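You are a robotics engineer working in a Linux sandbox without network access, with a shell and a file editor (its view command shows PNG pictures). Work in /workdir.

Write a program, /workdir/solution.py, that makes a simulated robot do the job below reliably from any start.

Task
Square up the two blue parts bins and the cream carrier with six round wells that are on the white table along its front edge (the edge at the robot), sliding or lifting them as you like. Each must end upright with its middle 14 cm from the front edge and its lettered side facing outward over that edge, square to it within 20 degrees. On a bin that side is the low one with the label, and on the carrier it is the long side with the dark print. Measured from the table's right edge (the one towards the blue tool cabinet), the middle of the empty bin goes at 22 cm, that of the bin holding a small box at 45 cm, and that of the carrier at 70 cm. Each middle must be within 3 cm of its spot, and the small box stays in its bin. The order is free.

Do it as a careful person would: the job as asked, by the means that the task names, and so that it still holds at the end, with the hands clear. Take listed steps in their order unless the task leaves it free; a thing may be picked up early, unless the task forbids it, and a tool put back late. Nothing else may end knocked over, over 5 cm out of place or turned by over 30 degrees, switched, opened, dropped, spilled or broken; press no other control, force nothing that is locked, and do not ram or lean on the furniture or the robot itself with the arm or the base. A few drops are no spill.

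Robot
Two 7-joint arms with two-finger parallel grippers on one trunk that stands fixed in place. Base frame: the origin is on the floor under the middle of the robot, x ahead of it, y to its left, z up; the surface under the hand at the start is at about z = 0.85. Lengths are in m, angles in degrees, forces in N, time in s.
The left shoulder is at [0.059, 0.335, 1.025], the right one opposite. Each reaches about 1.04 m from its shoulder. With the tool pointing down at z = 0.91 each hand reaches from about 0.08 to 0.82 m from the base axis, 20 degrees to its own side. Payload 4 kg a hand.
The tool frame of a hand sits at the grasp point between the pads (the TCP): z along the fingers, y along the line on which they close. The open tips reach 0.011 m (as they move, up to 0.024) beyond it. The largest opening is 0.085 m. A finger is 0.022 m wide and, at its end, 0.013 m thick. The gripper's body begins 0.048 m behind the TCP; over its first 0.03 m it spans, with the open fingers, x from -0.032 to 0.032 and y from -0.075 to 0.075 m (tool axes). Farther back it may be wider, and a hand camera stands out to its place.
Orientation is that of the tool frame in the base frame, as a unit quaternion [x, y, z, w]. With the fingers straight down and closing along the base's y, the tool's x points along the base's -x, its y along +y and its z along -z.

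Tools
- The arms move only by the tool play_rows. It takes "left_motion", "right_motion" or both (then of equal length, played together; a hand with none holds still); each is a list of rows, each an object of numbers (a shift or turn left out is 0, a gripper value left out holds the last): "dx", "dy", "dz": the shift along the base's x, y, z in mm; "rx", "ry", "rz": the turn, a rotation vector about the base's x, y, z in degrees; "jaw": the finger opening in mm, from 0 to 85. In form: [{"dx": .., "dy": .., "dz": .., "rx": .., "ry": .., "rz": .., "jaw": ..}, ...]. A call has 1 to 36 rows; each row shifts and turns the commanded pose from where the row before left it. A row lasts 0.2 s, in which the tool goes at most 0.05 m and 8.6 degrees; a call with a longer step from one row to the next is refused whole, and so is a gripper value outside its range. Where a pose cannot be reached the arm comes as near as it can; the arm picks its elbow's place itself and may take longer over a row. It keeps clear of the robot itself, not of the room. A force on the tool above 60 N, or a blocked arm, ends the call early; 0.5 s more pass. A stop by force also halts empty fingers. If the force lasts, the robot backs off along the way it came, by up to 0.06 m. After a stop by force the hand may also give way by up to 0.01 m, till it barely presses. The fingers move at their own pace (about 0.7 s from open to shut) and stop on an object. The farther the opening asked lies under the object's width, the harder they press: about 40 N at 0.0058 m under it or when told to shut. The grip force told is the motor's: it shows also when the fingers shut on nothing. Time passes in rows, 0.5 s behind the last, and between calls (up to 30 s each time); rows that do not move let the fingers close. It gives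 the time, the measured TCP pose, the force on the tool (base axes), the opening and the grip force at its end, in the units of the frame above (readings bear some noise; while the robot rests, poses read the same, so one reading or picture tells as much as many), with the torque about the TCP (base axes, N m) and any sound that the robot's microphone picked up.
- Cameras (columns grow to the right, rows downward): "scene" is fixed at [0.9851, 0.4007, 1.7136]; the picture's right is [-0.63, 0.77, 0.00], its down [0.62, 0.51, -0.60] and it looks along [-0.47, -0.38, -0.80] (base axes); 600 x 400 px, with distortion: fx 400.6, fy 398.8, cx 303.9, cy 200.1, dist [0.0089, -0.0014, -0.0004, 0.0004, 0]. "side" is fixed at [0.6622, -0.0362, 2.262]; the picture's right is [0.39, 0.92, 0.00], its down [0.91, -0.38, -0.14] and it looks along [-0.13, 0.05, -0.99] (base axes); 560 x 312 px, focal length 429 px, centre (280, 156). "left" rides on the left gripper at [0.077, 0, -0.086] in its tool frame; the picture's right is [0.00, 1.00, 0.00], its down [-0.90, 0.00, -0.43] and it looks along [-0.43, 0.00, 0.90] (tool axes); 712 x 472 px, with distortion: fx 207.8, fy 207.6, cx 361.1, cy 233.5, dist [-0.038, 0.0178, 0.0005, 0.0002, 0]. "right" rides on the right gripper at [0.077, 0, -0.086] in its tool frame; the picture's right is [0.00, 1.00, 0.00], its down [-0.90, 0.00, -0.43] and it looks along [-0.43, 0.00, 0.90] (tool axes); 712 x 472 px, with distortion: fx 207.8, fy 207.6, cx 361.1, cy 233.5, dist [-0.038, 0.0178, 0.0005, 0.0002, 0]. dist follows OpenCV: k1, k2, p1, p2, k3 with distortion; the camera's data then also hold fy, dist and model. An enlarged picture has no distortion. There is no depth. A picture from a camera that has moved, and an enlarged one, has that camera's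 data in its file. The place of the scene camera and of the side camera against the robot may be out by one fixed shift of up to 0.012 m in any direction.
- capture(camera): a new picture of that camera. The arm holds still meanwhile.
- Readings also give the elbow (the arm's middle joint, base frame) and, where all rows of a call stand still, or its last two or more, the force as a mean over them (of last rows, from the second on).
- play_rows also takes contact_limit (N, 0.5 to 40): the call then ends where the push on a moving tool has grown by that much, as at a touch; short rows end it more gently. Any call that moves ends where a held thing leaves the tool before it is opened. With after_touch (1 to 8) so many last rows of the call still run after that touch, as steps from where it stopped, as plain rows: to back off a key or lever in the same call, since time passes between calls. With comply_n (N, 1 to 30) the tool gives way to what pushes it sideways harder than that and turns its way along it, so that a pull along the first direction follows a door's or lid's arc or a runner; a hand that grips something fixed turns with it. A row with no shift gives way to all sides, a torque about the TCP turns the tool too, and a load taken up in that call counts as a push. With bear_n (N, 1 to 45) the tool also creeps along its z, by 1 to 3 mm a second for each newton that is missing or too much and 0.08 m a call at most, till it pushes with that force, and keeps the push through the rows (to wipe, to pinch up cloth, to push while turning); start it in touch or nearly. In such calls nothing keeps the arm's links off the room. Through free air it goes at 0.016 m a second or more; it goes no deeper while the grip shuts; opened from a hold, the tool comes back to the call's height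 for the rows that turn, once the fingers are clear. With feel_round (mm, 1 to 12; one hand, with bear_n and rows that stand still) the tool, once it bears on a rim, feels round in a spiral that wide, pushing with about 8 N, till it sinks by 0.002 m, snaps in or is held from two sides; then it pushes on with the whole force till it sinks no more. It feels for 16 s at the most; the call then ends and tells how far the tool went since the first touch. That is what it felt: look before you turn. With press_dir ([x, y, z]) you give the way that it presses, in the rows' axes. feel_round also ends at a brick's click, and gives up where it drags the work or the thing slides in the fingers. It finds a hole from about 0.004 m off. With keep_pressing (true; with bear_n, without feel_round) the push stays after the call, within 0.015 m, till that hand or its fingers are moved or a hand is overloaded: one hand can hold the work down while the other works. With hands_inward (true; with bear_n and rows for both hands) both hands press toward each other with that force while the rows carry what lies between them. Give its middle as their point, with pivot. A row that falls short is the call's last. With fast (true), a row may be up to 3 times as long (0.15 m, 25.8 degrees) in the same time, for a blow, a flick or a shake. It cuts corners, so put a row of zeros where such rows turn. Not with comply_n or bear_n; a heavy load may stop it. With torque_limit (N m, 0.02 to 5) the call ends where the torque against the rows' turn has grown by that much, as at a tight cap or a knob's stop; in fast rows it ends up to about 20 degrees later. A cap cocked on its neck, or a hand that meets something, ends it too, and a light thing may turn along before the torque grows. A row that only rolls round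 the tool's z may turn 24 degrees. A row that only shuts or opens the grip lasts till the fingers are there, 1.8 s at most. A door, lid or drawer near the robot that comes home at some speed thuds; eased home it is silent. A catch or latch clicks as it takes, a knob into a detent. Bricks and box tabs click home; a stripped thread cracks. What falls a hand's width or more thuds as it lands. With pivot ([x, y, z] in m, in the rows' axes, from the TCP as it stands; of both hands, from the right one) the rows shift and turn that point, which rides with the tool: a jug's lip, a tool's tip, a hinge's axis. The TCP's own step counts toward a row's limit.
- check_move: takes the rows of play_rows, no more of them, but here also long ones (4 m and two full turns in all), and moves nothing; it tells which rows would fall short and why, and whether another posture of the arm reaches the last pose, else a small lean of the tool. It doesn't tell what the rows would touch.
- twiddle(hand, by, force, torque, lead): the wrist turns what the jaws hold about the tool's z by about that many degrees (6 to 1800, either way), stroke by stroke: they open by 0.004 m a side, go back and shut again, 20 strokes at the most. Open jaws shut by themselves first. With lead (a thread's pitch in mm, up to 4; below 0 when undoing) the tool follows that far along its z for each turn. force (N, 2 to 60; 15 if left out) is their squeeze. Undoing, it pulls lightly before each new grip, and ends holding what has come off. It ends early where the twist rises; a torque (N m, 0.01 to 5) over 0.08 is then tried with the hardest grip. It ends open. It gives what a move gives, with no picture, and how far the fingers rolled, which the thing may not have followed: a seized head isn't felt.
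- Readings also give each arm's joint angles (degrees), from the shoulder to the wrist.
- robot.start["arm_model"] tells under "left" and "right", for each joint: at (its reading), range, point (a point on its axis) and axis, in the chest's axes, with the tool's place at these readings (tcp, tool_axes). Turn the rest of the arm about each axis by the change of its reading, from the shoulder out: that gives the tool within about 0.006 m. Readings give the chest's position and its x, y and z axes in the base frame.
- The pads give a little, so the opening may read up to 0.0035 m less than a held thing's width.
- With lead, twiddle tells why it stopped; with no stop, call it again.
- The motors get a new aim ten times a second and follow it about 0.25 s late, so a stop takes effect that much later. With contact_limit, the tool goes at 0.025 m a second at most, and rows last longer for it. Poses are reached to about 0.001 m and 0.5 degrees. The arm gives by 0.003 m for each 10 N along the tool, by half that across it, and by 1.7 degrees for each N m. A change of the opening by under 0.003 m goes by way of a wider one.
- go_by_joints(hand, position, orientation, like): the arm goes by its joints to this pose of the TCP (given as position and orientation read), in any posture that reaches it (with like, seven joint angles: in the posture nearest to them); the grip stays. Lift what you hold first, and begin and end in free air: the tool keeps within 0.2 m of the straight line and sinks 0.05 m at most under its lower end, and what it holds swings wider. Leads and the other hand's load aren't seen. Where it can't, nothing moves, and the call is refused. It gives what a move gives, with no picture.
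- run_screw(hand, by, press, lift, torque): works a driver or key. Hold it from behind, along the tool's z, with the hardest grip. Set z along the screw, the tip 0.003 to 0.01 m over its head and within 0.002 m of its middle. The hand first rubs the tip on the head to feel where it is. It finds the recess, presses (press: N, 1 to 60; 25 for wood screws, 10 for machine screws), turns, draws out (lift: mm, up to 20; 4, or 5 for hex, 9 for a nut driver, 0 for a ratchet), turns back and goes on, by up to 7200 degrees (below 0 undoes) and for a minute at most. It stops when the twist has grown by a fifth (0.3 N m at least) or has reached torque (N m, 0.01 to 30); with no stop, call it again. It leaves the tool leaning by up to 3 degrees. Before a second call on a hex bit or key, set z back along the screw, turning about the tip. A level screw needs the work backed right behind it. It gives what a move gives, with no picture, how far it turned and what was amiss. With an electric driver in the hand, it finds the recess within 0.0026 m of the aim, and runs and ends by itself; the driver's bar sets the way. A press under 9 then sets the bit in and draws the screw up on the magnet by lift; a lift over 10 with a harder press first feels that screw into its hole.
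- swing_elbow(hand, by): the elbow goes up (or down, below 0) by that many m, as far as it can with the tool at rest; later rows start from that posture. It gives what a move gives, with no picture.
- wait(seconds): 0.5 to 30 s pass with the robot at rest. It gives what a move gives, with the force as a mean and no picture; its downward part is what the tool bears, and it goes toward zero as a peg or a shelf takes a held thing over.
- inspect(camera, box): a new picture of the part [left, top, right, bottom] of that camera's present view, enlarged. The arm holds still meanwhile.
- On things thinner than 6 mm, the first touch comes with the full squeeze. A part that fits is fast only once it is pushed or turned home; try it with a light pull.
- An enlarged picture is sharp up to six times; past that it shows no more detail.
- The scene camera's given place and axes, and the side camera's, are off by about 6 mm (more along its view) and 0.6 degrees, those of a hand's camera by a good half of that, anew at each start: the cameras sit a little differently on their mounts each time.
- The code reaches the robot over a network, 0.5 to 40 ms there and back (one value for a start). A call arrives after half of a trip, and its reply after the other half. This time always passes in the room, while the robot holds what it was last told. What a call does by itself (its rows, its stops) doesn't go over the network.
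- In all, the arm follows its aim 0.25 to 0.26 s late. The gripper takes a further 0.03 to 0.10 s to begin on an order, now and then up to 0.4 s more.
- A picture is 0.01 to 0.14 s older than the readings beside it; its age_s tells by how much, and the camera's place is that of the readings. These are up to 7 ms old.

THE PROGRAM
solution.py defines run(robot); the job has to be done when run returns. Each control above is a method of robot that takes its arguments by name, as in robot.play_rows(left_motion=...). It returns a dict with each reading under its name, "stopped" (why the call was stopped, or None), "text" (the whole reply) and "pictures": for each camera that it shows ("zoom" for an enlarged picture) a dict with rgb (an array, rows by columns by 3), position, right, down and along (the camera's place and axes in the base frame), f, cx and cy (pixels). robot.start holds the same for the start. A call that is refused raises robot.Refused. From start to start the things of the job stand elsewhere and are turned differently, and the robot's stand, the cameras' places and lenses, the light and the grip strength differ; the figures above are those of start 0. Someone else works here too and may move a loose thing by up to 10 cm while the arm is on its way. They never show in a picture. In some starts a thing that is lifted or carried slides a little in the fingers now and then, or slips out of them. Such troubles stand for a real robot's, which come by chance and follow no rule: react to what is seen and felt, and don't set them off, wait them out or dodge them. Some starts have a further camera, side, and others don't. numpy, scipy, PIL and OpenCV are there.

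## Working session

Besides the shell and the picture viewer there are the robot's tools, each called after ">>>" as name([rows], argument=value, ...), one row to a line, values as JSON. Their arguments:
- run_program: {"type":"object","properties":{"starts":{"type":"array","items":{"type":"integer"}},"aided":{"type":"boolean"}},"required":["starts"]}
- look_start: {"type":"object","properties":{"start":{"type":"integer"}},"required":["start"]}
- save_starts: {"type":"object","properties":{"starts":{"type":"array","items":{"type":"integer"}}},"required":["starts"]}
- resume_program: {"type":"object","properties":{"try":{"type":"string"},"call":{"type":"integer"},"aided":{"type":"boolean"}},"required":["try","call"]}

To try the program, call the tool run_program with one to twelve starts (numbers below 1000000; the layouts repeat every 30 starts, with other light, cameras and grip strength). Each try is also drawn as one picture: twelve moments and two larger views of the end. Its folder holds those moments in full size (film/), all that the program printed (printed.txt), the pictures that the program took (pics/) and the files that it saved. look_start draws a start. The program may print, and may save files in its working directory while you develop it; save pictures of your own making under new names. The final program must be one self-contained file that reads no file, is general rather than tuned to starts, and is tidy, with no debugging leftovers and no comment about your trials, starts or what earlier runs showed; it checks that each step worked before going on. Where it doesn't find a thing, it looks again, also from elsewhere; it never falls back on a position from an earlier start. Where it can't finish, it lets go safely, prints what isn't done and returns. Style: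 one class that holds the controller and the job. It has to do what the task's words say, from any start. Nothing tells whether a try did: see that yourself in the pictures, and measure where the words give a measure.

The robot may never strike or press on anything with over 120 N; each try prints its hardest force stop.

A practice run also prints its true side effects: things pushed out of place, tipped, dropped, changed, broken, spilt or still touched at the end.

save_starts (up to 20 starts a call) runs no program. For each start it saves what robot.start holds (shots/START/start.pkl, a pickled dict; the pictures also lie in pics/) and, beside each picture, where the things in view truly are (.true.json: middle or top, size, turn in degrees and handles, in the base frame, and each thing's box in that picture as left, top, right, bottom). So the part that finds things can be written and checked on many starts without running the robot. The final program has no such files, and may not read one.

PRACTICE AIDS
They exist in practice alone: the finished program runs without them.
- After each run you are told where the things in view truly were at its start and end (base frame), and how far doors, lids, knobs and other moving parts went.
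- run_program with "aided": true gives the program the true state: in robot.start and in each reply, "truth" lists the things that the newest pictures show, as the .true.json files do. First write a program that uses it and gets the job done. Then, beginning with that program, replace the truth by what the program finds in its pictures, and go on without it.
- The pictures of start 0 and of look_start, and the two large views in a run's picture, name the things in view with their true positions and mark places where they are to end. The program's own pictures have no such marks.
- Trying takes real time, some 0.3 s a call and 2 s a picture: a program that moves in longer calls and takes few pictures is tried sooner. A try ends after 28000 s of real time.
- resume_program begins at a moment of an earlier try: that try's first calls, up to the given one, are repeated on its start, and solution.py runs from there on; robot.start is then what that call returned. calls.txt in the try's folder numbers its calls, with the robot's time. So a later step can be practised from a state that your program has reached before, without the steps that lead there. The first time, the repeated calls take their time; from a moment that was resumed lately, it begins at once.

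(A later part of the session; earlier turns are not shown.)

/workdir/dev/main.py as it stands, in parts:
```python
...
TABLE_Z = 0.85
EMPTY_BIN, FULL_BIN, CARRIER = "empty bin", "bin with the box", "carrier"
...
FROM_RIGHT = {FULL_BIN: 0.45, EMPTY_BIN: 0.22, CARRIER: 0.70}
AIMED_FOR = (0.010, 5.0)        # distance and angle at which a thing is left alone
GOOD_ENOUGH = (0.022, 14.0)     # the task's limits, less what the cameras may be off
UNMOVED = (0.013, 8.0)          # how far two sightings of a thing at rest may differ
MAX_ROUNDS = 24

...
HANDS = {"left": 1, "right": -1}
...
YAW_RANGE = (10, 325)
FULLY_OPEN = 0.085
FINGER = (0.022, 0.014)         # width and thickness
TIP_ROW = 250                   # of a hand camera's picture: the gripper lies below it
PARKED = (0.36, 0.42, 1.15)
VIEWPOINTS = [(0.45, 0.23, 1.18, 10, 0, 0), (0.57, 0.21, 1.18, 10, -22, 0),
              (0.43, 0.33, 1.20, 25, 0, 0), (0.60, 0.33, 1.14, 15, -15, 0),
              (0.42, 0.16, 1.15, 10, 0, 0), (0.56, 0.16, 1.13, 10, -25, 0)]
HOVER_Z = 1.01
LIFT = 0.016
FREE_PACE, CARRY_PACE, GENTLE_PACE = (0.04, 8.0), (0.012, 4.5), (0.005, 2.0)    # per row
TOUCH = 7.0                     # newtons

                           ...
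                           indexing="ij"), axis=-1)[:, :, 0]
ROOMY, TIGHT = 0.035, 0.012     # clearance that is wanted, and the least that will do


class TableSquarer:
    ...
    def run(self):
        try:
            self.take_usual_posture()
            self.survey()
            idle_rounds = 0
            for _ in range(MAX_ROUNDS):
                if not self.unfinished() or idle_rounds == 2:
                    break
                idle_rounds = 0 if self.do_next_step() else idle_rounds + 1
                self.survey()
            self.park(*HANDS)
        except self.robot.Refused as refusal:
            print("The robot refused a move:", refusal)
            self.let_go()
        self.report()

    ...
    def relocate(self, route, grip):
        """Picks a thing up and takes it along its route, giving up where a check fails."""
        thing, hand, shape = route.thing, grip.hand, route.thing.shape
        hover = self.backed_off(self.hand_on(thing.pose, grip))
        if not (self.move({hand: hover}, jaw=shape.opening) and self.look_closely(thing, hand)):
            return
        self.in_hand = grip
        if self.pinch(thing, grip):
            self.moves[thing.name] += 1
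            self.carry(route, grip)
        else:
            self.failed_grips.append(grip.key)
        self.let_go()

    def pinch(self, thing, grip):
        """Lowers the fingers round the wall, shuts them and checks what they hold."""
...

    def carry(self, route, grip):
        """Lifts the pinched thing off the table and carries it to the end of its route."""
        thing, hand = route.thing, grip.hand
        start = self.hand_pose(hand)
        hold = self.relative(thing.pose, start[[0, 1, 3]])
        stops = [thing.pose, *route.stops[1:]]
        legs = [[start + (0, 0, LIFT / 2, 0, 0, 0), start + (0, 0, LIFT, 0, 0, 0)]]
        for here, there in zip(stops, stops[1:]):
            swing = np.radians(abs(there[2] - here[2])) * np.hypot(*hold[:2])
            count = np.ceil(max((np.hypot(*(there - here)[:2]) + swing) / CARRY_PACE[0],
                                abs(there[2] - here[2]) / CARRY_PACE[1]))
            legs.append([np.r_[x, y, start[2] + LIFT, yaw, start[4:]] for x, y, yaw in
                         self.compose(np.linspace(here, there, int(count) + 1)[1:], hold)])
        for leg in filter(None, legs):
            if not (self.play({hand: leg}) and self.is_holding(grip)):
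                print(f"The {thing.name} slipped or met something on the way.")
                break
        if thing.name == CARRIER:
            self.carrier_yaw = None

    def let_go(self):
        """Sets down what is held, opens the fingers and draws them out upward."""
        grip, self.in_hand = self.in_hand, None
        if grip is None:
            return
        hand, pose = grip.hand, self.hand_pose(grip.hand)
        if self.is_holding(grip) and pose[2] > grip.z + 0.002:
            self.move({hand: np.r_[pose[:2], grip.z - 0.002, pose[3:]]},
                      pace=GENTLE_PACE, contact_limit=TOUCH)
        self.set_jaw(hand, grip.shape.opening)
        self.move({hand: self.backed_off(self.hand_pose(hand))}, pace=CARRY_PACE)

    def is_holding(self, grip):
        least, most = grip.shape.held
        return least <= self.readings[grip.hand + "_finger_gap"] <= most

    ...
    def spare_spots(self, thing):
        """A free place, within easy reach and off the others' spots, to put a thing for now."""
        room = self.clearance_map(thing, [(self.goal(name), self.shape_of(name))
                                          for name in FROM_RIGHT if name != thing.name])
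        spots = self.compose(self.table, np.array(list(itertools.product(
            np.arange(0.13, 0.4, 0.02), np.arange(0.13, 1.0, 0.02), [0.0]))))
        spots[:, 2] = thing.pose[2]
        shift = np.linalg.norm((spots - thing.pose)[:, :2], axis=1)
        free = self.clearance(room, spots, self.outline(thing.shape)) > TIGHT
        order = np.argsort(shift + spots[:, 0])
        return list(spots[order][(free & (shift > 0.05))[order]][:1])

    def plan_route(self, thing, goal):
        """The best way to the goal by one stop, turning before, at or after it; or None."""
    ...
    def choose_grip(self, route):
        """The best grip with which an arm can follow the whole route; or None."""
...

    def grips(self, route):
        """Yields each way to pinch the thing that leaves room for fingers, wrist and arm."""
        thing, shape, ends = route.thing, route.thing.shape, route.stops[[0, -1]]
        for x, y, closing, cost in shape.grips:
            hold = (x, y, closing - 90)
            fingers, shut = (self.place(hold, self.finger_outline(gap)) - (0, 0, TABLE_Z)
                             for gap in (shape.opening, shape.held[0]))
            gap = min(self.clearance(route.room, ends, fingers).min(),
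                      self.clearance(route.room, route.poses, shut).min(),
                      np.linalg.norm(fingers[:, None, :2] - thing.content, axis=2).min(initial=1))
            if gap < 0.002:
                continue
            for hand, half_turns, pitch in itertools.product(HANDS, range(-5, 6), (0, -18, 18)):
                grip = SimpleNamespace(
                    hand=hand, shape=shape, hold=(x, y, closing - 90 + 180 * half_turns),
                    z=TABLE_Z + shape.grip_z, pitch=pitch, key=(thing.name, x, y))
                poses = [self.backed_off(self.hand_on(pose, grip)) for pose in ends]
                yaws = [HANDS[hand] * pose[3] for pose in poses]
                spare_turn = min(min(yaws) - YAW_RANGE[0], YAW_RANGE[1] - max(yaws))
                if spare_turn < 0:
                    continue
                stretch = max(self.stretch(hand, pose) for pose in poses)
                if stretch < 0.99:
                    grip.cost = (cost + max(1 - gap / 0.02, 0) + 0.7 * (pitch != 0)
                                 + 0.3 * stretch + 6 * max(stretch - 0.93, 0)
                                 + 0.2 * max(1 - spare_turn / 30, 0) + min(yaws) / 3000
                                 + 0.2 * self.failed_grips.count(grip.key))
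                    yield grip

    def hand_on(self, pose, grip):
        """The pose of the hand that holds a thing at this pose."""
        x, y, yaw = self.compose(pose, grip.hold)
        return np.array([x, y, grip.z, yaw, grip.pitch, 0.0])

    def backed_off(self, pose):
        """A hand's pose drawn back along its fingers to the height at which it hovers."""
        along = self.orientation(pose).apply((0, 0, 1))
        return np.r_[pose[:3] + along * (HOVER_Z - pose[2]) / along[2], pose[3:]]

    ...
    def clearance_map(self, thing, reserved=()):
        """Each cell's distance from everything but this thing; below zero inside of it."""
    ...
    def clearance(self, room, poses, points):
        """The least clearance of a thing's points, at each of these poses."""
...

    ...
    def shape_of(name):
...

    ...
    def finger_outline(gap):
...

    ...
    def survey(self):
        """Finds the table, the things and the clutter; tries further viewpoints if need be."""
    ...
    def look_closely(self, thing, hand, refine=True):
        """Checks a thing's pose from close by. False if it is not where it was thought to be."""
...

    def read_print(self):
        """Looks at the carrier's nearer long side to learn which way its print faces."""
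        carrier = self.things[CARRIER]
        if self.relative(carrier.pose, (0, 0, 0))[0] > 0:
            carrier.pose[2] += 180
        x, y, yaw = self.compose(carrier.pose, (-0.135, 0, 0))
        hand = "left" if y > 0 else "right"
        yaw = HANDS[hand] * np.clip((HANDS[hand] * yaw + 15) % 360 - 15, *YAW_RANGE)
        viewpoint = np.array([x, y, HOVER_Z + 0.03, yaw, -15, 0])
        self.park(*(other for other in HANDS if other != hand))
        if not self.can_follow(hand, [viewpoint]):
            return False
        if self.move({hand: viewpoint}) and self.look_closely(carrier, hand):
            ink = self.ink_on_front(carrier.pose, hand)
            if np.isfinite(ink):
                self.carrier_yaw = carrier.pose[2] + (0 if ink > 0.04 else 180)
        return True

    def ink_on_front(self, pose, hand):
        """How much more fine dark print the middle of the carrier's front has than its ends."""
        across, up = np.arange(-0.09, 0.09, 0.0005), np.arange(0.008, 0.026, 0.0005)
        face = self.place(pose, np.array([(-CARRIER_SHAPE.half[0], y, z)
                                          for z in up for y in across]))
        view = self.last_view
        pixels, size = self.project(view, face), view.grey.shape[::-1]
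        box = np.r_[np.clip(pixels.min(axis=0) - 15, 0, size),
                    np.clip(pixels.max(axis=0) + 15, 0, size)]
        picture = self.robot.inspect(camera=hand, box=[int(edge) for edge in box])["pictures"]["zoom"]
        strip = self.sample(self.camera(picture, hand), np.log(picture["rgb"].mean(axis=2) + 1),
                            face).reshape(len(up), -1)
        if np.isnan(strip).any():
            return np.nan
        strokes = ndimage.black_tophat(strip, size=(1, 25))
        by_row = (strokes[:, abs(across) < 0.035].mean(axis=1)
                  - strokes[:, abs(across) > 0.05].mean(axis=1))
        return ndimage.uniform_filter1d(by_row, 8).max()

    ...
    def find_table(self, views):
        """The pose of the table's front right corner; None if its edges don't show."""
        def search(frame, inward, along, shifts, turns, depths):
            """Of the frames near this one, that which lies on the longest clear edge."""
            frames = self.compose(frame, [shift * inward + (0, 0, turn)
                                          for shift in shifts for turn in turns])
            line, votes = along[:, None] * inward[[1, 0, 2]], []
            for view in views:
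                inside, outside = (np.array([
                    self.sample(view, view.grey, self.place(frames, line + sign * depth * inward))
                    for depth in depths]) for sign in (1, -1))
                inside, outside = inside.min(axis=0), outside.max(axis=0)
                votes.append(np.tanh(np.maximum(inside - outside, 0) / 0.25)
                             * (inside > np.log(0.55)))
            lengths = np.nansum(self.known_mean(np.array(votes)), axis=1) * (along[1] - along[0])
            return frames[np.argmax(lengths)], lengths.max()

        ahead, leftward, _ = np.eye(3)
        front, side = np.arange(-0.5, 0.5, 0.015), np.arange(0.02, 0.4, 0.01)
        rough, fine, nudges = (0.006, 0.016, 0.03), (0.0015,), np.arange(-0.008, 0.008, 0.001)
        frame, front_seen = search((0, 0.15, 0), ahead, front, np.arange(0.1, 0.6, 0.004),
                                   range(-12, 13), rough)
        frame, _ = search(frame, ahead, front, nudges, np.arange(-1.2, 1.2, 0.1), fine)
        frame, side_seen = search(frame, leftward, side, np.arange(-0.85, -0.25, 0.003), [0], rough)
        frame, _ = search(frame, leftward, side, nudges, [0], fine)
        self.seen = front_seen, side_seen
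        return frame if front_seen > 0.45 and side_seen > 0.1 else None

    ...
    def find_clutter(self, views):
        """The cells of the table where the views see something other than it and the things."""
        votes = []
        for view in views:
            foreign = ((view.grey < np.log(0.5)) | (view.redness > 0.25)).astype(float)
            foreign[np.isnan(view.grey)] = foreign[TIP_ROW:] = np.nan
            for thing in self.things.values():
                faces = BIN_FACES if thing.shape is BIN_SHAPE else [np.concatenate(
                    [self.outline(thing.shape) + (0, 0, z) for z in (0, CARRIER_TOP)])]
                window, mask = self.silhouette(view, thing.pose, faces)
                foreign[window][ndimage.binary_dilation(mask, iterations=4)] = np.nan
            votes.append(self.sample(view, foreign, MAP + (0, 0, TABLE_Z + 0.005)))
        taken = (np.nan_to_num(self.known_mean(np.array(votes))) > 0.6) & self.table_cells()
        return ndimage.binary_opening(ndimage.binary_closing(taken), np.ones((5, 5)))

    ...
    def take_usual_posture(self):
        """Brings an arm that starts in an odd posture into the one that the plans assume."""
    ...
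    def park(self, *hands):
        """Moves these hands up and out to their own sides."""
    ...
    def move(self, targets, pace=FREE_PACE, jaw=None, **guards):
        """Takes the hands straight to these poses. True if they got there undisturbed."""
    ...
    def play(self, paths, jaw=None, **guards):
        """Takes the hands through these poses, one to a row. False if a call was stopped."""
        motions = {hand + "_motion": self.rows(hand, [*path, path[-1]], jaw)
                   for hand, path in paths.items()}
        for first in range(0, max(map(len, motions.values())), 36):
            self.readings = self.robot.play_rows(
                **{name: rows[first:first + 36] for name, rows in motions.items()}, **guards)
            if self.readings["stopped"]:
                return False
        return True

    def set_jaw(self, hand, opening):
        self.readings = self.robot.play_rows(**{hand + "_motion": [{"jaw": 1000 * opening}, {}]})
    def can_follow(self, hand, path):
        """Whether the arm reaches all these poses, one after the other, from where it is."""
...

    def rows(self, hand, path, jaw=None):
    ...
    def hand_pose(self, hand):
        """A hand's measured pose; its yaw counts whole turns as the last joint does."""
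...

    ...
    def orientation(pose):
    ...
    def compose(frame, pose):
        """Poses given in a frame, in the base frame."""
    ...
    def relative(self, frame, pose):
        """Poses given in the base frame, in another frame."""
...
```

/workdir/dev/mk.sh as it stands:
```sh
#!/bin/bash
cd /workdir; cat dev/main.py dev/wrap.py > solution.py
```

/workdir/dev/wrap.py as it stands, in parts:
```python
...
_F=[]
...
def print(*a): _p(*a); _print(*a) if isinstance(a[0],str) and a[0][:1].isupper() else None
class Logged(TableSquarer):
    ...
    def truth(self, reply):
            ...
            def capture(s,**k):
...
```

```bash
cd /workdir; python3 - <<'E'
s=open('dev/main.py').read()
def rep(a,b):
    global s
    assert s.count(a)==1,(s.count(a),a)
    s=s.replace(a,b)
def between(a,b,new):
    global s
    i=s.index(a); j=s.index(b,i); s=s[:i]+new+s[j:]
rep("        self.seen = front_seen, side_seen\n","")
rep("front_seen > 0.45 and","front_seen > 0.4 and")
rep("GOOD_ENOUGH = (0.022, 14.0)","GOOD_ENOUGH = (0.020, 14.0)")
rep("MAX_ROUNDS = 24","MAX_ROUNDS = 30")
rep('''VIEWPOINTS = [(0.45, 0.23, 1.18, 10, 0, 0), (0.57, 0.21, 1.18, 10, -22, 0),
              (0.43, 0.33, 1.20, 25, 0, 0), (0.60, 0.33, 1.14, 15, -15, 0),
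              (0.42, 0.16, 1.15, 10, 0, 0), (0.56, 0.16, 1.13, 10, -25, 0)]''',
'''VIEWPOINTS = [(0.45, 0.23, 1.18, 10, 4, 0), (0.57, 0.21, 1.18, 10, -22, 0),
              (0.42, 0.33, 1.18, 25, 12, 0), (0.60, 0.33, 1.14, 15, -15, 0),
              (0.42, 0.16, 1.15, 10, 0, 0), (0.56, 0.16, 1.13, 10, -25, 0)]''')
rep('''FINGER = (0.022, 0.014)         # width and thickness
''','''FINGER = (0.022, 0.014)         # width and thickness
HAND_CORNERS = np.array([(x, side * y, z) for side in (-1, 1) for x, y, z in [
    (-0.032, 0.07, -0.048), (0.032, 0.07, -0.048), (0.1, 0.025, -0.075)]])   # body and camera
''')
rep("TOUCH = 7.0                     # newtons","TOUCH, SNAG = 7.0, 12.0         # newtons that stop a descent, and a carry")
rep('''ROOMY, TIGHT = 0.035, 0.012     # clearance that is wanted, and the least that will do
''','''ROOMY, TIGHT = 0.035, 0.012     # clearance that is wanted, and the least that will do
TALLEST = 0.125                 # of what stands near the things
''')
rep('''        if self.pinch(thing, grip):
            self.moves[thing.name] += 1
            self.carry(route, grip)
        else:
            self.failed_grips.append(grip.key)
''','''        if not self.pinch(thing, grip):
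            self.failed_grips.append(grip.key)
        elif self.carry(route, grip):
            self.moves[thing.name] += 1
''')
between('    def carry(self, route, grip):','    def let_go(self):','''    def carry(self, route, grip):
        """Lifts the pinched thing and carries it along its route. True if it arrived."""
        thing, hand = route.thing, grip.hand
        if thing.name == CARRIER:
            self.carrier_yaw = None
        start = self.hand_pose(hand)
        hold = self.relative(thing.pose, start[[0, 1, 3]])
        stops = [thing.pose, *route.stops[1:]]
        legs = [[start + (0, 0, LIFT / 2, 0, 0, 0), start + (0, 0, LIFT, 0, 0, 0)]]
        for here, there in zip(stops, stops[1:]):
            swing = np.radians(abs(there[2] - here[2])) * np.hypot(*hold[:2])
            count = np.ceil(max((np.hypot(*(there - here)[:2]) + swing) / CARRY_PACE[0],
                                abs(there[2] - here[2]) / CARRY_PACE[1]))
            legs.append([np.r_[x, y, start[2] + LIFT, yaw, start[4:]] for x, y, yaw in
                         self.compose(np.linspace(here, there, int(count) + 1)[1:], hold)])
        for leg in filter(None, legs):
            if not (self.play({hand: leg}, contact_limit=SNAG) and self.is_holding(grip)):
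                print(f"The {thing.name} slipped or met something on the way.")
                return False
        return True

''')
rep('''        room = self.clearance_map(thing, [(self.goal(name), self.shape_of(name))''','''        if self.moves[thing.name] >= 3:
            return []
        room = self.clearance_map(thing, [(self.goal(name), self.shape_of(name))''')
between('    def grips(self, route):','    def hand_on(self, pose, grip):','''    def grips(self, route):
        """Yields each way to pinch the thing that suits the wrist, the arm and the room."""
        thing, shape = route.thing, route.thing.shape
        for (x, y, closing, cost), hand, half_turns, pitch in itertools.product(
                shape.grips, HANDS, range(-5, 6), (0, -18, 18)):
            grip = SimpleNamespace(
                hand=hand, shape=shape, hold=(x, y, closing - 90 + 180 * half_turns),
                z=TABLE_Z + shape.grip_z, pitch=pitch, key=(thing.name, x, y))
            yaws = HANDS[hand] * (route.stops[:, 2] + grip.hold[2])
            spare_turn = min(yaws.min() - YAW_RANGE[0], YAW_RANGE[1] - yaws.max())
            if spare_turn < 0:
                continue
            stretch = max(self.stretch(hand, self.backed_off(self.hand_on(pose, grip)))
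                          for pose in route.stops)
            gap = self.hand_clearance(route, grip)
            if stretch < 0.99 and gap > 0.002:
                grip.cost = (cost + max(1 - gap / 0.02, 0) + 0.7 * (pitch != 0)
                             + 0.3 * stretch + 6 * max(stretch - 0.93, 0)
                             + 0.2 * max(1 - spare_turn / 30, 0) + yaws.min() / 3000
                             + 0.2 * self.failed_grips.count(grip.key))
                yield grip

    def hand_clearance(self, route, grip):
        """The least room that the fingers and the low parts of the hand have on a route."""
        pose = self.hand_on((0, 0, 0), grip)
        opened, shut, corners = (
            pose[:3] - (0, 0, TABLE_Z) + self.orientation(pose).apply(points) for points in (
                self.finger_outline(grip.shape.opening), self.finger_outline(grip.shape.held[0]),
                HAND_CORNERS))
        carried = np.concatenate([shut, corners[corners[:, 2] < TALLEST]])
        to_content = np.linalg.norm(opened[:, None, :2] - route.thing.content, axis=2)
        return min(self.clearance(route.room, route.stops[[0, -1]], opened).min(),
                   self.clearance(route.room, route.poses, carried).min(),
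                   to_content.min(initial=ROOMY))

''')
between('    def read_print(self):','    def ink_on_front(','''    def read_print(self):
        """Learns which way the carrier's print faces. False if no long side can be seen."""
        carrier = self.things[CARRIER]
        if self.relative(carrier.pose, (0, 0, 0))[0] > 0:
            carrier.pose[2] += 180
        x, y, yaw = self.compose(carrier.pose, (-0.135, 0, 0))
        hand = "left" if y > 0 else "right"
        yaw = HANDS[hand] * np.clip((HANDS[hand] * yaw + 90) % 360 - 90, *YAW_RANGE)
        viewpoint = np.array([x, y, HOVER_Z + 0.03, yaw, -15, 0])
        self.park(*(other for other in HANDS if other != hand))
        if not (self.can_follow(hand, [viewpoint]) and self.move({hand: viewpoint})):
            return False
        if self.look_closely(carrier, hand):
            ink = self.ink_on_front(carrier.pose, hand)
            if np.isnan(ink):
                return False
            self.carrier_yaw = carrier.pose[2] + (0 if ink > 0.1 else 180)
        return True

''')
rep('''        box = np.r_[np.clip(pixels.min(axis=0) - 15, 0, size),
                    np.clip(pixels.max(axis=0) + 15, 0, size)]
''','''        box = np.r_[pixels.min(axis=0) - 15, pixels.max(axis=0) + 15]
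        if (box < 0).any() or (box[2:] > size).any():
            return np.nan
''')
rep('''            self.readings = self.robot.play_rows(
                **{name: rows[first:first + 36] for name, rows in motions.items()}, **guards)
            if''','''            try:
                self.readings = self.robot.play_rows(
                    **{name: rows[first:first + 36] for name, rows in motions.items()}, **guards)
            except self.robot.Refused as refusal:
                print("The robot refused a move:", refusal)
                return False
            if''')
rep('''            print("The robot refused a move:", refusal)
            self.let_go()''','''            print("The robot refused a call:", refusal)
            self.let_go()''')
rep("            foreign[np.isnan(view.grey)] = foreign[TIP_ROW:] = np.nan\n","            foreign[np.isnan(view.grey)] = np.nan\n            foreign[TIP_ROW:] = np.nan\n")
open('dev/main.py','w').write(s)
E
cat > dev/stress.py <<'E'

# ---- stress: first put things in awkward places (table frame), then do the job
SCEN={
 (0.675,-0.213):[(CARRIER,(0.47,0.80,50)),(EMPTY_BIN,(0.46,0.14,200))],          # start 5: far
 (0.721,-0.232):[(CARRIER,(0.25,0.75,185)),(EMPTY_BIN,(0.48,0.16,100))],         # start 13: blank side, far bin
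 (0.583,-0.273):[(FULL_BIN,(0.14,0.25,120)),(EMPTY_BIN,(0.15,0.45,-100))],       # start 14: swapped
 (0.6,-0.291):[(CARRIER,(0.27,0.58,50)),(EMPTY_BIN,(0.22,0.18,160))],          # start 18: crowded
 (0.611,-0.351):[(FULL_BIN,(0.35,0.36,50)),(CARRIER,(0.38,0.66,95))],            # start 17: near the cylinders
 (0.598,-0.334):[(EMPTY_BIN,(0.40,0.075,0)),(FULL_BIN,(0.19,0.40,180)),(CARRIER,(0.2,0.85,-60))],  # start 29
}
class Stress(Logged):
    def setup(self):
        T=self.truth(self.robot.start); e=T[EMPTY_BIN]
        key=min(SCEN,key=lambda k:np.hypot(k[0]-e[0],k[1]-e[1]))
        self.take_usual_posture(); self.survey(); self.read_print(); self.survey()
        for name,pose in SCEN[key]:
            for _ in range(5):
                goal=self.compose(self.table,pose); th=self.things[name]
                if np.hypot(*(goal-th.pose)[:2])<0.02: break
                if name==CARRIER and self.carrier_yaw is None: self.read_print(); self.survey(); th=self.things[name]
                route=self.plan_route(th,goal); grip=route and self.choose_grip(route)
                if not grip: print('No setup move',name,route is not None); break
                self.relocate(route,grip); self.survey()
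        print('SETUP over',{n[:5]:np.round(self.relative(self.table,t.pose),2).tolist() for n,t in self.things.items()})
        self.moves=dict.fromkeys(FROM_RIGHT,0); self.carrier_yaw=None
def run(robot):
    np.set_printoptions(suppress=True,linewidth=200)
    c=Stress(robot); c.LOG=[]
    try: c.setup(); c.run()
    finally:
        _pickle.dump(c.LOG,open('log.pkl','wb'))
        print('time',c.readings['time']); open('dev.txt','w').write('\n'.join(_F)+'\n'); _F.clear()
E
cat dev/main.py dev/wrap.py dev/stress.py > solution.py; python3 -c "import solution"
```

```text
(no output)
```

>>> run_program(starts=[5,13,14,18,17,29], aided=true)

```text
start 5: the program ran to its end; ended at 312 s after 165 calls; force stops 0; side effects: none; picture: runs/010_start5/film.png
truly, at the start (base frame, m): blue parts bin middle [0.614, -0.005, 0.899], turned -40.0 degrees; white table top [1.053, 0.307, 0.85], turned -90.0 degrees; blue parts bin middle [0.675, -0.213, 0.899], turned 177.0 degrees; cylinder carrier middle [0.712, 0.426, 0.865], turned -40.0 degrees; small screw box middle [0.605, -0.003, 0.894], turned -58.0 degrees; black cylinder middle [0.81, 0.117, 0.909], turned 21.0 degrees; black cylinder middle [0.86, 0.17, 0.909], turned -16.0 degrees
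truly, at the end (base frame, m): blue parts bin middle [0.479, 0.068, 0.899], turned -90.0 degrees; white table top [1.053, 0.307, 0.85], turned -90.0 degrees; blue parts bin middle [0.479, -0.16, 0.899], turned -90.0 degrees; cylinder carrier middle [0.478, 0.317, 0.865], turned -90.0 degrees; small screw box middle [0.474, 0.076, 0.894], turned -108.0 degrees
truly, parts that move: emergency stop button slides from 0 (shut) to 5 (open) mm: 0 at the start, 0 to 0 on the way, 0 at the end; loose back film margin turns from -100 (shut) to 100 (open) degrees: -0 at the start, -0 to -0 on the way, -0 at the end; loose front film margin turns from -100 (shut) to 100 (open) degrees: 0.1 at the start, 0.1 to 0.1 on the way, 0.1 at the end
The fingers could not get round the carrier.
SETUP over {'empty': [0.46, 0.14, 200.65], 'bin w': [0.27, 0.37, 49.9], 'carri': [0.47, 0.8, 50.1]}
Done: the bin with the box is 13.9 cm from the front edge and 44.6 cm from the right edge, turned 0.7 deg.
Done: the empty bin is 13.8 cm from the front edge and 22.0 cm from the right edge, turned -0.5 deg.
Done: the carrier is 13.9 cm from the front edge and 69.5 cm from the right edge, turned 0.2 deg.

start 13: the program ran to its end; ended at 302 s after 165 calls; force stops 0; side effects: none; picture: runs/010_start13/film.png
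truly, at the start (base frame, m): blue parts bin middle [0.614, -0.005, 0.899], turned -40.0 degrees; white table top [1.053, 0.307, 0.85], turned -90.0 degrees; blue parts bin middle [0.721, -0.232, 0.899], turned 118.0 degrees; cylinder carrier middle [0.707, 0.344, 0.865], turned -40.0 degrees; small screw box middle [0.605, -0.003, 0.894], turned -58.0 degrees
truly, at the end (base frame, m): blue parts bin middle [0.481, 0.07, 0.899], turned -90.0 degrees; white table top [1.053, 0.307, 0.85], turned -90.0 degrees; blue parts bin middle [0.482, -0.161, 0.899], turned -90.0 degrees; cylinder carrier middle [0.481, 0.32, 0.865], turned -90.0 degrees; small screw box middle [0.477, 0.079, 0.894], turned -108.0 degrees
truly, parts that move: emergency stop button slides from 0 (shut) to 5 (open) mm: 0 at the start, 0 to 0 on the way, 0 at the end; loose back film margin turns from -100 (shut) to 100 (open) degrees: -0 at the start, -0 to -0 on the way, -0 at the end
SETUP over {'empty': [0.48, 0.16, 99.52], 'bin w': [0.27, 0.37, 49.15], 'carri': [0.25, 0.75, 5.0]}
The empty bin slipped or met something on the way.
Done: the bin with the box is 14.0 cm from the front edge and 44.8 cm from the right edge, turned -0.1 deg.
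Done: the empty bin is 14.1 cm from the front edge and 21.8 cm from the right edge, turned -0.1 deg.
Done: the carrier is 14.1 cm from the front edge and 69.7 cm from the right edge, turned -0.1 deg.

start 14: the program ran to its end; ended at 177 s after 105 calls; force stops 0; side effects: none; picture: runs/010_start14/film.png
truly, at the start (base frame, m): blue parts bin middle [0.564, -0.055, 0.899], turned -40.0 degrees; white table top [1.002, 0.258, 0.85], turned -90.0 degrees; blue parts bin middle [0.583, -0.273, 0.899], turned -58.0 degrees; cylinder carrier middle [0.605, 0.294, 0.865], turned -40.0 degrees; small screw box middle [0.555, -0.053, 0.894], turned -58.0 degrees; black cylinder middle [0.76, 0.067, 0.909], turned 21.0 degrees
truly, at the end (base frame, m): blue parts bin middle [0.429, 0.023, 0.899], turned -90.0 degrees; white table top [1.002, 0.258, 0.85], turned -90.0 degrees; blue parts bin middle [0.43, -0.207, 0.899], turned -90.0 degrees; cylinder carrier middle [0.428, 0.274, 0.865], turned -91.0 degrees; emergency stop button middle [0.637, 0.686, 0.995], slid to 0.0 (shut 0.0, open 0.005)
truly, parts that move: emergency stop button slides from 0 (shut) to 5 (open) mm: 0 at the start, 0 to 0 on the way, 0 at the end; loose back film margin turns from -100 (shut) to 100 (open) degrees: -0 at the start, -0 to -0 on the way, -0 at the end
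No setup move bin with the box False
No setup move empty bin False
SETUP over {'empty': [0.29, 0.15, 32.25], 'bin w': [0.27, 0.37, 49.62], 'carri': [0.31, 0.72, 50.7]}
Done: the bin with the box is 13.9 cm from the front edge and 45.1 cm from the right edge, turned 0.0 deg.
Done: the empty bin is 13.9 cm from the front edge and 22.1 cm from the right edge, turned 0.8 deg.
Done: the carrier is 13.8 cm from the front edge and 70.0 cm from the right edge, turned -0.6 deg.

start 18: the program ran to its end; ended at 336 s after 198 calls; force stops 0; side effects: none; picture: runs/010_start18/film.png
truly, at the start (base frame, m): blue parts bin middle [0.514, -0.055, 0.899], turned -40.0 degrees; white table top [0.953, 0.257, 0.85], turned -90.0 degrees; blue parts bin middle [0.6, -0.291, 0.899], turned -25.0 degrees; cylinder carrier middle [0.618, 0.364, 0.865], turned -40.0 degrees; small screw box middle [0.505, -0.053, 0.894], turned -58.0 degrees; black cylinder middle [0.71, 0.067, 0.909], turned 21.0 degrees; black cylinder middle [0.76, 0.12, 0.909], turned -16.0 degrees; black cylinder middle [0.809, 0.174, 0.909], turned -53.0 degrees; emergency stop button middle [0.587, 0.686, 0.995], slid to 0.0 (shut 0.0, open 0.005); black cylinder middle [0.761, 0.014, 0.909], turned 58.0 degrees; black cylinder middle [0.863, 0.228, 0.909], turned -90.0 degrees; black cylinder middle [0.812, 0.069, 0.909], turned 95.0 degrees
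truly, at the end (base frame, m): blue parts bin middle [0.38, 0.023, 0.899], turned -90.0 degrees; white table top [0.953, 0.257, 0.85], turned -90.0 degrees; blue parts bin middle [0.38, -0.208, 0.899], turned -89.0 degrees; cylinder carrier middle [0.378, 0.272, 0.865], turned -89.0 degrees; emergency stop button middle [0.587, 0.686, 0.995], slid to 0.0 (shut 0.0, open 0.005)
truly, parts that move: emergency stop button slides from 0 (shut) to 5 (open) mm: 0 at the start, 0 to 0 on the way, 0 at the end; loose back film margin turns from -100 (shut) to 100 (open) degrees: -0 at the start, -0 to -0 on the way, -0 at the end; loose front film margin turns from -100 (shut) to 100 (open) degrees: 0.1 at the start, 0.1 to 0.1 on the way, 0.1 at the end
No setup move carrier False
The empty bin is not where it was seen; looking again.
SETUP over {'empty': [0.22, 0.18, 159.9], 'bin w': [0.27, 0.37, 49.52], 'carri': [0.38, 0.79, 49.8]}
The carrier slipped or met something on the way.
The carrier slipped or met something on the way.
Done: the bin with the box is 13.8 cm from the front edge and 45.3 cm from the right edge, turned -0.8 deg.
Done: the empty bin is 13.8 cm from the front edge and 22.1 cm from the right edge, turned 0.7 deg.
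Done: the carrier is 13.7 cm from the front edge and 70.2 cm from the right edge, turned 1.2 deg.

start 17: the program ran to its end; ended at 293 s after 170 calls; force stops 0; side effects: none; picture: runs/010_start17/film.png
truly, at the start (base frame, m): blue parts bin middle [0.564, -0.055, 0.899], turned -40.0 degrees; blue parts bin middle [0.611, -0.351, 0.899], turned -65.0 degrees; cylinder carrier middle [0.654, 0.285, 0.865], turned -40.0 degrees; small screw box middle [0.555, -0.053, 0.894], turned -58.0 degrees; black cylinder middle [0.76, 0.067, 0.909], turned 21.0 degrees; black cylinder middle [0.81, 0.12, 0.909], turned -16.0 degrees
truly, at the end (base frame, m): blue parts bin middle [0.428, 0.024, 0.899], turned -90.0 degrees; white table top [1.002, 0.258, 0.85], turned -90.0 degrees; blue parts bin middle [0.429, -0.205, 0.899], turned -90.0 degrees; cylinder carrier middle [0.427, 0.276, 0.865], turned -90.0 degrees; emergency stop button middle [0.637, 0.686, 0.995], slid to 0.0 (shut 0.0, open 0.005)
truly, parts that move: loose back film margin turns from -100 (shut) to 100 (open) degrees: -0 at the start, -0 to -0 on the way, -0 at the end; emergency stop button slides from 0 (shut) to 5 (open) mm: 0 at the start, 0 to 0 on the way, 0 at the end
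SETUP over {'empty': [0.32, 0.08, 25.38], 'bin w': [0.35, 0.36, 50.0], 'carri': [0.38, 0.66, 94.75]}
Done: the bin with the box is 13.8 cm from the front edge and 45.2 cm from the right edge, turned 0.8 deg.
Done: the empty bin is 13.8 cm from the front edge and 22.2 cm from the right edge, turned 0.4 deg.
Done: the carrier is 13.7 cm from the front edge and 70.2 cm from the right edge, turned -0.3 deg.

start 29: the program ran to its end; ended at 365 s after 198 calls; force stops 0; side effects: none; picture: runs/010_start29/film.png
truly, at the start (base frame, m): blue parts bin middle [0.564, -0.105, 0.899], turned -40.0 degrees; white table top [1.003, 0.207, 0.85], turned -90.0 degrees; blue parts bin middle [0.598, -0.334, 0.899], turned -108.0 degrees; cylinder carrier middle [0.59, 0.216, 0.865], turned -40.0 degrees; small screw box middle [0.555, -0.103, 0.894], turned -58.0 degrees
truly, at the end (base frame, m): blue parts bin middle [0.426, -0.029, 0.899], turned -90.0 degrees; white table top [1.003, 0.207, 0.85], turned -90.0 degrees; blue parts bin middle [0.429, -0.259, 0.899], turned -90.0 degrees; cylinder carrier middle [0.425, 0.219, 0.865], turned -90.0 degrees; emergency stop button middle [0.637, 0.636, 0.995], slid to 0.0 (shut 0.0, open 0.005)
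truly, parts that move: emergency stop button slides from 0 (shut) to 5 (open) mm: 0 at the start, 0 to 0 on the way, 0 at the end; loose back film margin turns from -100 (shut) to 100 (open) degrees: -0 at the start, -0 to -0 on the way, -0 at the end; loose front film margin turns from -100 (shut) to 100 (open) degrees: 0.1 at the start, 0.1 to 0.1 on the way, 0.1 at the end
The carrier slipped or met something on the way.
SETUP over {'empty': [0.4, 0.07, -0.95], 'bin w': [0.19, 0.4, 180.55], 'carri': [0.2, 0.85, 120.1]}
Done: the bin with the box is 13.6 cm from the front edge and 45.2 cm from the right edge, turned 0.2 deg.
Done: the empty bin is 13.9 cm from the front edge and 22.1 cm from the right edge, turned -0.9 deg.
Done: the carrier is 13.5 cm from the front edge and 69.8 cm from the right edge, turned -0.3 deg.
```

```bash
cd /workdir; for s in 5 13 18 29; do echo == $s; grep -v "^Done\|^survey\|close.*True\|z 1.0\|    gap" runs/010_start$s/dev.txt | sed 's/the force on the tool changed.*got//' | cut -c1-175; done; echo; grep -B7 -A4 "empty bin slipped" runs/010_start13/dev.txt | sed 's/; the commanded.*got//' | cut -c1-220
```

```text
== 5
  ink 0.245
move carri left hold [ 0.  0. 90.] pitch 18 gcost 1.37 rcost 0.10 [[0.71, 0.42, 50.65], [0.76, 0.42, 50.38], [0.76, 0.42, 50.38], [0.81, 0.42, 50.1]]
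  STOP stopped in row 12 (left hand):  {'left': array([  0.708,   0.432,   0.902, 140.447,  17.751,  -0.272])}
The fingers could not get round the carrier.
move carri left hold [ 0.  0. 90.] pitch 18 gcost 1.57 rcost 0.78 [[0.77, 0.44, 51.85], [0.79, 0.42, 50.1], [0.79, 0.42, 50.1], [0.81, 0.42, 50.1]]
  STOP stopped in row 6 (left hand):  {'left': array([  0.808,   0.421,   0.886, 139.888,  18.053,   0.145])}
move empty right hold [   0.005   -0.066 -360.   ] pitch 18 gcost 1.01 rcost 0.95 [[0.68, -0.21, 266.5], [0.68, -0.24, 266.5], [0.68, -0.24, 266.5], [0.8, -0.24, 200.1]]
  STOP stopped in row 5 (right hand):  {'right': array([   0.77 ,   -0.179,    0.938, -160.03 ,   17.836,    0.221])}
SETUP over {'empty': [0.46, 0.14, 200.65], 'bin w': [0.27, 0.37, 49.9], 'carri': [0.47, 0.8, 50.1]}
  ink 0.241
move bin w left hold [  0.045   0.066 180.   ] pitch 0 gcost 0.69 rcost 0.18 [[0.61, -0.0, 50.0], [0.61, -0.0, 50.0], [0.61, -0.0, 50.0], [0.48, 0.07, 0.1]]
move carri left hold [ 0.  0. 90.] pitch 18 gcost 1.53 rcost 0.36 [[0.81, 0.42, 50.0], [0.48, 0.32, 0.1], [0.48, 0.32, 0.1], [0.48, 0.32, 0.1]]
  STOP stopped in row 4 (left hand):  {'left': array([ 0.478,  0.323,  0.894, 90.459, 17.657,  0.317])}
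  ink 0.245
move empty right hold [   0.074    0.    -450.   ] pitch 18 gcost 1.65 rcost 0.46 [[0.8, -0.24, 200.0], [0.8, -0.24, 200.0], [0.8, -0.24, 200.0], [0.48, -0.16, 360.1]]
time 312.1
== 13
  ink 0.255
move carri left hold [ 0.  0. 90.] pitch 0 gcost 0.57 rcost 0.30 [[0.71, 0.34, 49.7], [0.59, 0.37, 185.1], [0.59, 0.37, 185.1], [0.59, 0.37, 185.1]]
  STOP stopped in row 6 (left hand):  {'left': array([  0.591,   0.375,   0.888, 274.782,  -0.648,  -0.027])}
move empty right hold [   0.074    0.    -270.   ] pitch 18 gcost 1.66 rcost 0.24 [[0.72, -0.23, 208.12], [0.82, -0.22, 100.1], [0.82, -0.22, 100.1], [0.82, -0.22, 100.1]]
SETUP over {'empty': [0.48, 0.16, 99.52], 'bin w': [0.27, 0.37, 49.15], 'carri': [0.25, 0.75, 5.0]}
  ink 0.001
move bin w left hold [  0.045   0.066 180.   ] pitch 0 gcost 0.84 rcost 0.18 [[0.61, -0.0, 49.62], [0.61, -0.0, 49.62], [0.61, -0.0, 49.62], [0.48, 0.07, 0.1]]
move carri left hold [  0.   0. 270.] pitch 0 gcost 0.28 rcost 0.37 [[0.59, 0.37, -174.8], [0.54, 0.35, -87.35], [0.54, 0.35, -87.35], [0.48, 0.32, 0.1]]
  STOP stopped in row 5 (left hand):  {'left': array([  0.481,   0.32 ,   0.886, 269.838,  -0.   ,  -0.162])}
  ink 0.253
move empty right hold [   0.074    0.025 -270.   ] pitch 18 gcost 1.59 rcost 0.40 [[0.82, -0.22, 100.0], [0.65, -0.19, 50.05], [0.65, -0.19, 50.05], [0.48, -0.16, 0.1]]
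  STOP stopped in row 11 (right hand):  {'right': array([   0.628,   -0.118,    0.959, -242.418,   17.914,    0.042])}
The empty bin slipped or met something on the way.
  STOP stopped in row 3 (right hand):  {'right': array([   0.628,   -0.118,    0.959, -242.418,   17.914,    0.042])}
move empty right hold [   0.005    0.066 -180.   ] pitch 0 gcost 0.30 rcost 0.11 [[0.57, -0.17, 27.25], [0.48, -0.16, 0.1], [0.48, -0.16, 0.1], [0.48, -0.16, 0.1]]
  STOP stopped in row 2 (right hand):  {'right': array([   0.486,   -0.093,    0.954, -179.656,    0.   ,    0.   ])}
time 301.9
== 18
  ink 0.346
No setup move carrier False
move empty right hold [   0.005    0.066 -360.   ] pitch 0 gcost 0.30 rcost 0.33 [[0.6, -0.29, 65.75], [0.48, -0.32, 112.93], [0.48, -0.32, 112.93], [0.46, -0.25, 160.1]]
The empty bin is not where it was seen; looking again.
  close empty False d [ 84.5 -22.5   0.8] fit 0.99 e [-85.5  20.   -0.2] pic 10
move empty right hold [   0.005    0.066 -360.   ] pitch 0 gcost 0.33 rcost 0.57 [[0.68, -0.31, 66.5], [0.51, -0.31, 160.1], [0.51, -0.31, 160.1], [0.46, -0.25, 160.1]]
SETUP over {'empty': [0.22, 0.18, 159.9], 'bin w': [0.27, 0.37, 49.52], 'carri': [0.38, 0.79, 49.8]}
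  ink 0.357
move carri left hold [ 0.  0. 90.] pitch 0 gcost 0.29 rcost 0.27 [[0.62, 0.36, 50.4], [0.62, 0.36, 50.4], [0.62, 0.36, 50.4], [0.38, 0.27, 0.1]]
  STOP stopped in row 4 (left hand):  {'left': array([  0.589,   0.354,   0.904, 133.949,   0.032,  -0.512])}
The carrier slipped or met something on the way.
  ink 0.363
move carri left hold [ 0.  0. 90.] pitch 0 gcost 0.28 rcost 0.25 [[0.59, 0.36, 45.1], [0.59, 0.36, 45.1], [0.59, 0.36, 45.1], [0.38, 0.27, 0.1]]
  STOP stopped in row 2 (left hand):  {'left': array([  0.596,   0.356,   0.904, 134.822,   0.168,  -0.194])}
The carrier slipped or met something on the way.
  ink 0.367
move carri left hold [ 0.  0. 90.] pitch 0 gcost 0.28 rcost 0.25 [[0.59, 0.35, 44.6], [0.59, 0.35, 44.6], [0.59, 0.35, 44.6], [0.38, 0.27, 0.1]]
  ink 0.386
move bin w right hold [   0.025   -0.066 -180.   ] pitch 0 gcost 0.44 rcost 0.54 [[0.51, -0.06, 50.0], [0.5, -0.03, 50.0], [0.5, -0.03, 50.0], [0.38, 0.02, 0.1]]
move empty right hold [   0.005    0.066 -180.   ] pitch 0 gcost 0.34 rcost 0.33 [[0.46, -0.25, 160.0], [0.42, -0.23, 80.05], [0.42, -0.23, 80.05], [0.38, -0.21, 0.1]]
time 336.0
== 29
  ink 0.481
move empty right hold [  -0.015    0.066 -180.   ] pitch 0 gcost 0.42 rcost 0.12 [[0.6, -0.33, -17.75], [0.69, -0.4, 0.2], [0.69, -0.4, 0.2], [0.69, -0.4, 0.2]]
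  cannot follow right [   0.63   -0.13    1.01 -309.62    0.      0.  ] [   0.45   -0.01    1.01 -179.8     0.      0.  ]
  cannot follow right [   0.64   -0.11    1.01 -309.62    0.      0.  ] [   0.43   -0.01    1.01 -179.8     0.      0.  ]
move bin w right hold [   0.074    0.    -270.   ] pitch 0 gcost 0.72 rcost 0.27 [[0.56, -0.11, 50.38], [0.56, -0.11, 50.38], [0.56, -0.11, 50.38], [0.48, -0.08, 180.2]]
move carri left hold [ 0.  0. 90.] pitch 0 gcost 0.33 rcost 0.29 [[0.59, 0.21, 49.8], [0.59, 0.21, 49.8], [0.59, 0.21, 49.8], [0.49, 0.37, -59.8]]
The carrier slipped or met something on the way.
  ink 0.491
move carri left hold [ 0.  0. 90.] pitch 0 gcost 0.33 rcost 0.29 [[0.59, 0.21, 51.65], [0.59, 0.21, 51.65], [0.59, 0.21, 51.65], [0.49, 0.37, -59.8]]
  STOP stopped in row 4 (left hand):  {'left': array([ 0.487,  0.371,  0.892, 30.489,  0.533, -0.211])}
SETUP over {'empty': [0.4, 0.07, -0.95], 'bin w': [0.19, 0.4, 180.55], 'carri': [0.2, 0.85, 120.1]}
  ink 0.000
move carri left hold [  0.   0. 270.] pitch 0 gcost 0.28 rcost 0.20 [[0.48, 0.37, -59.5], [0.48, 0.37, -59.5], [0.48, 0.37, -59.5], [0.43, 0.22, 0.2]]
  STOP stopped in row 6 (left hand):  {'left': array([  0.425,   0.219,   0.886, 269.351,  -0.322,   0.326])}
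  ink 0.526
move empty right hold [  -0.015   -0.066 -180.   ] pitch 0 gcost 0.48 rcost 0.29 [[0.68, -0.41, -0.38], [0.68, -0.41, -0.38], [0.68, -0.41, -0.38], [0.43, -0.26, 0.2]]
  STOP stopped in row 5 (right hand):  {'right': array([   0.412,   -0.326,    0.941, -180.229,    0.344,   -0.001])}
move bin w right hold [   0.074    0.    -270.   ] pitch 0 gcost 0.68 rcost 0.39 [[0.48, -0.08, 180.0], [0.48, -0.05, 180.0], [0.48, -0.05, 180.0], [0.43, -0.03, 0.2]]
time 364.7

    gap 0.0284 F [-0.1, 0.8, -0.7] T [-0.02, -0.02, 0.0] z 1.010 
    gap 0.0284 F [0.1, -0.3, 0.4] T [-0.01, 0.0, 0.02] z 0.938 
  close empty True d [1.  0.5 0. ] fit 0.95 e [ 0.  -2.5  0.4] pic 49
    gap 0.0102 F [-0.9, -1.2, -0.5] T [0.05, 0.04, 0.0] z 0.953 
    gap 0.0102 F [1.5, -0.2, 3.6] T [0.1, 0.05, 0.02] z 0.959 
  STOP stopped in row 11 (right hand): the force on the tool changed by as much as was asked {'right': array([   0.628,   -0.118,    0.959, -242.418,   17.914,    0.042])}
    gap 0.0102 F [0.0, 0.2, 1.1] T [0.05, -0.06, -0.02] z 0.959 
The empty bin slipped or met something on the way.
  STOP stopped in row 3 (right hand): the force on the tool changed by as much as was asked {'right': array([   0.628,   -0.118,    0.959, -242.418,   17.914,    0.042])}
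survey t=264 cpu 3.1 empty [ 0.233  0.204 27.15 ] e[-0.5 -0.5 -0.8] f0.96 fill 0.00 | bin w [0.14  0.449 0.275] e[-0.5  0.   0.4] f0.95 fill 0.23 | carri [0.141 0.698 0.1  ] e[-0.4 -0.9  0.2] f1.00 fill 0.00 |
move empty right hold [   0.005    0.066 -180.   ] pitch 0 gcost 0.30 rcost 0.11 [[0.57, -0.17, 27.25], [0.48, -0.16, 0.1], [0.48, -0.16, 0.1], [0.48, -0.16, 0.1]]
  close empty True d [-0.5 -1.5  0.4] fit 0.98 e [-1.  -2.  -0.4] pic 54
```

View /workdir/runs/010_start5/film.png

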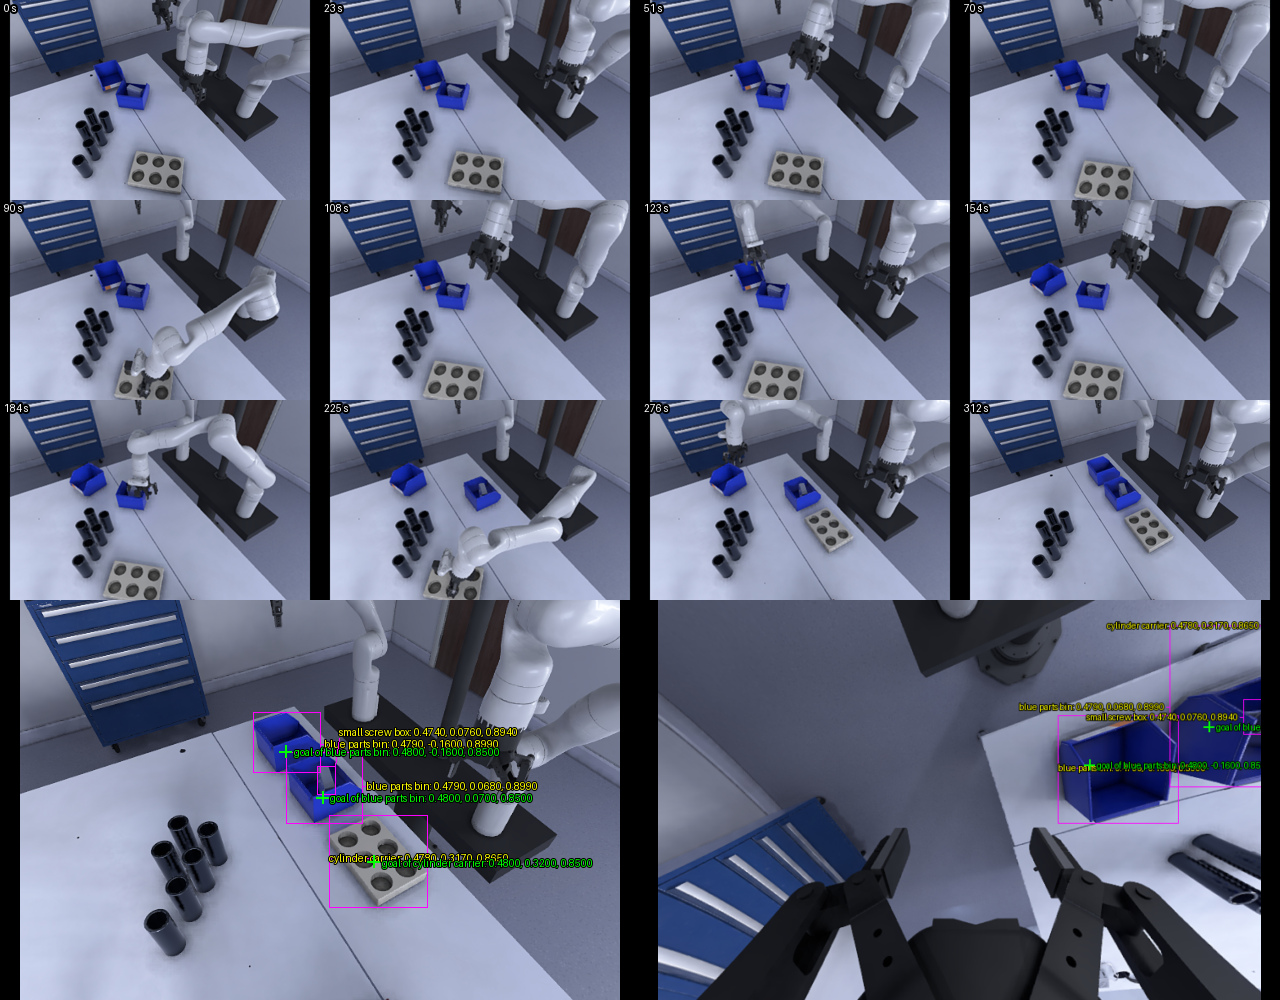

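```bash
cd /workdir; grep -B6 -A2 "carrier slipped" runs/010_start29/dev.txt | cut -c1-160; sed -n 17,32p runs/009_start13/calls.txt; cat > solution.py <<'E'
import numpy as np
def run(robot):
    print(robot.start['left_position'],robot.start['left_force'],robot.start['left_ft_torque'],robot.start['left_finger_gap'])
    for cam in ('left','right','scene'):
        r=robot.capture(camera=cam)
    for t in r['truth']:
        if 'bin' in t['name'] or 'box' in t['name']: print({k:t[k] for k in t if k in('name','centre','yaw','tilt','up','size')})
    robot.inspect(camera='scene',box=[200,120,380,280])
E
```

```text
move carri left hold [ 0.  0. 90.] pitch 0 gcost 0.33 rcost 0.29 [[0.59, 0.21, 49.8], [0.59, 0.21, 49.8], [0.59, 0.21, 49.8], [0.49, 0.37, -59.8]]
  close carri True d [4.8 2.5 0.8] fit 1.00 e [0.6 0.8 0.6] pic 22
    gap 0.0565 F [0.6, -0.5, 0.0] T [-0.03, 0.0, -0.01] z 1.011 
    gap 0.0565 F [0.5, -0.8, -0.5] T [-0.02, 0.05, 0.01] z 0.885 
  close carri True d [-1.  -1.8  0.4] fit 1.00 e [0.6 0.8 0.6] pic 23
    gap 0.0001 F [-1.7, -2.6, 6.8] T [-0.06, 0.02, -0.03] z 0.904 
The carrier slipped or met something on the way.
survey t=141 cpu 4.1 empty [ 0.395  0.074 -0.95 ] e[-3.   0.5 -0.8] f0.92 fill 0.06 | bin w [  0.189   0.401 180.175] e[-1.   0.   0.4] f0.94 fill 0.22 | carri 
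  close carri True d [ 3.   1.3 -0.4] fit 1.00 e [-0.9 -0.4 -0.9] pic 28
17 21.8 s capture
18 29.7 s play_rows
19 29.8 s check_move
20 36.1 s play_rows
21 36.2 s capture
22 37.3 s play_rows
23 40.8 s play_rows
24 40.9 s capture
25 42.4 s play_rows
26 43.5 s play_rows
27 48.1 s play_rows
28 49.1 s play_rows
29 50.4 s play_rows
30 52.2 s play_rows
31 57.4 s play_rows
32 57.5 s capture
```

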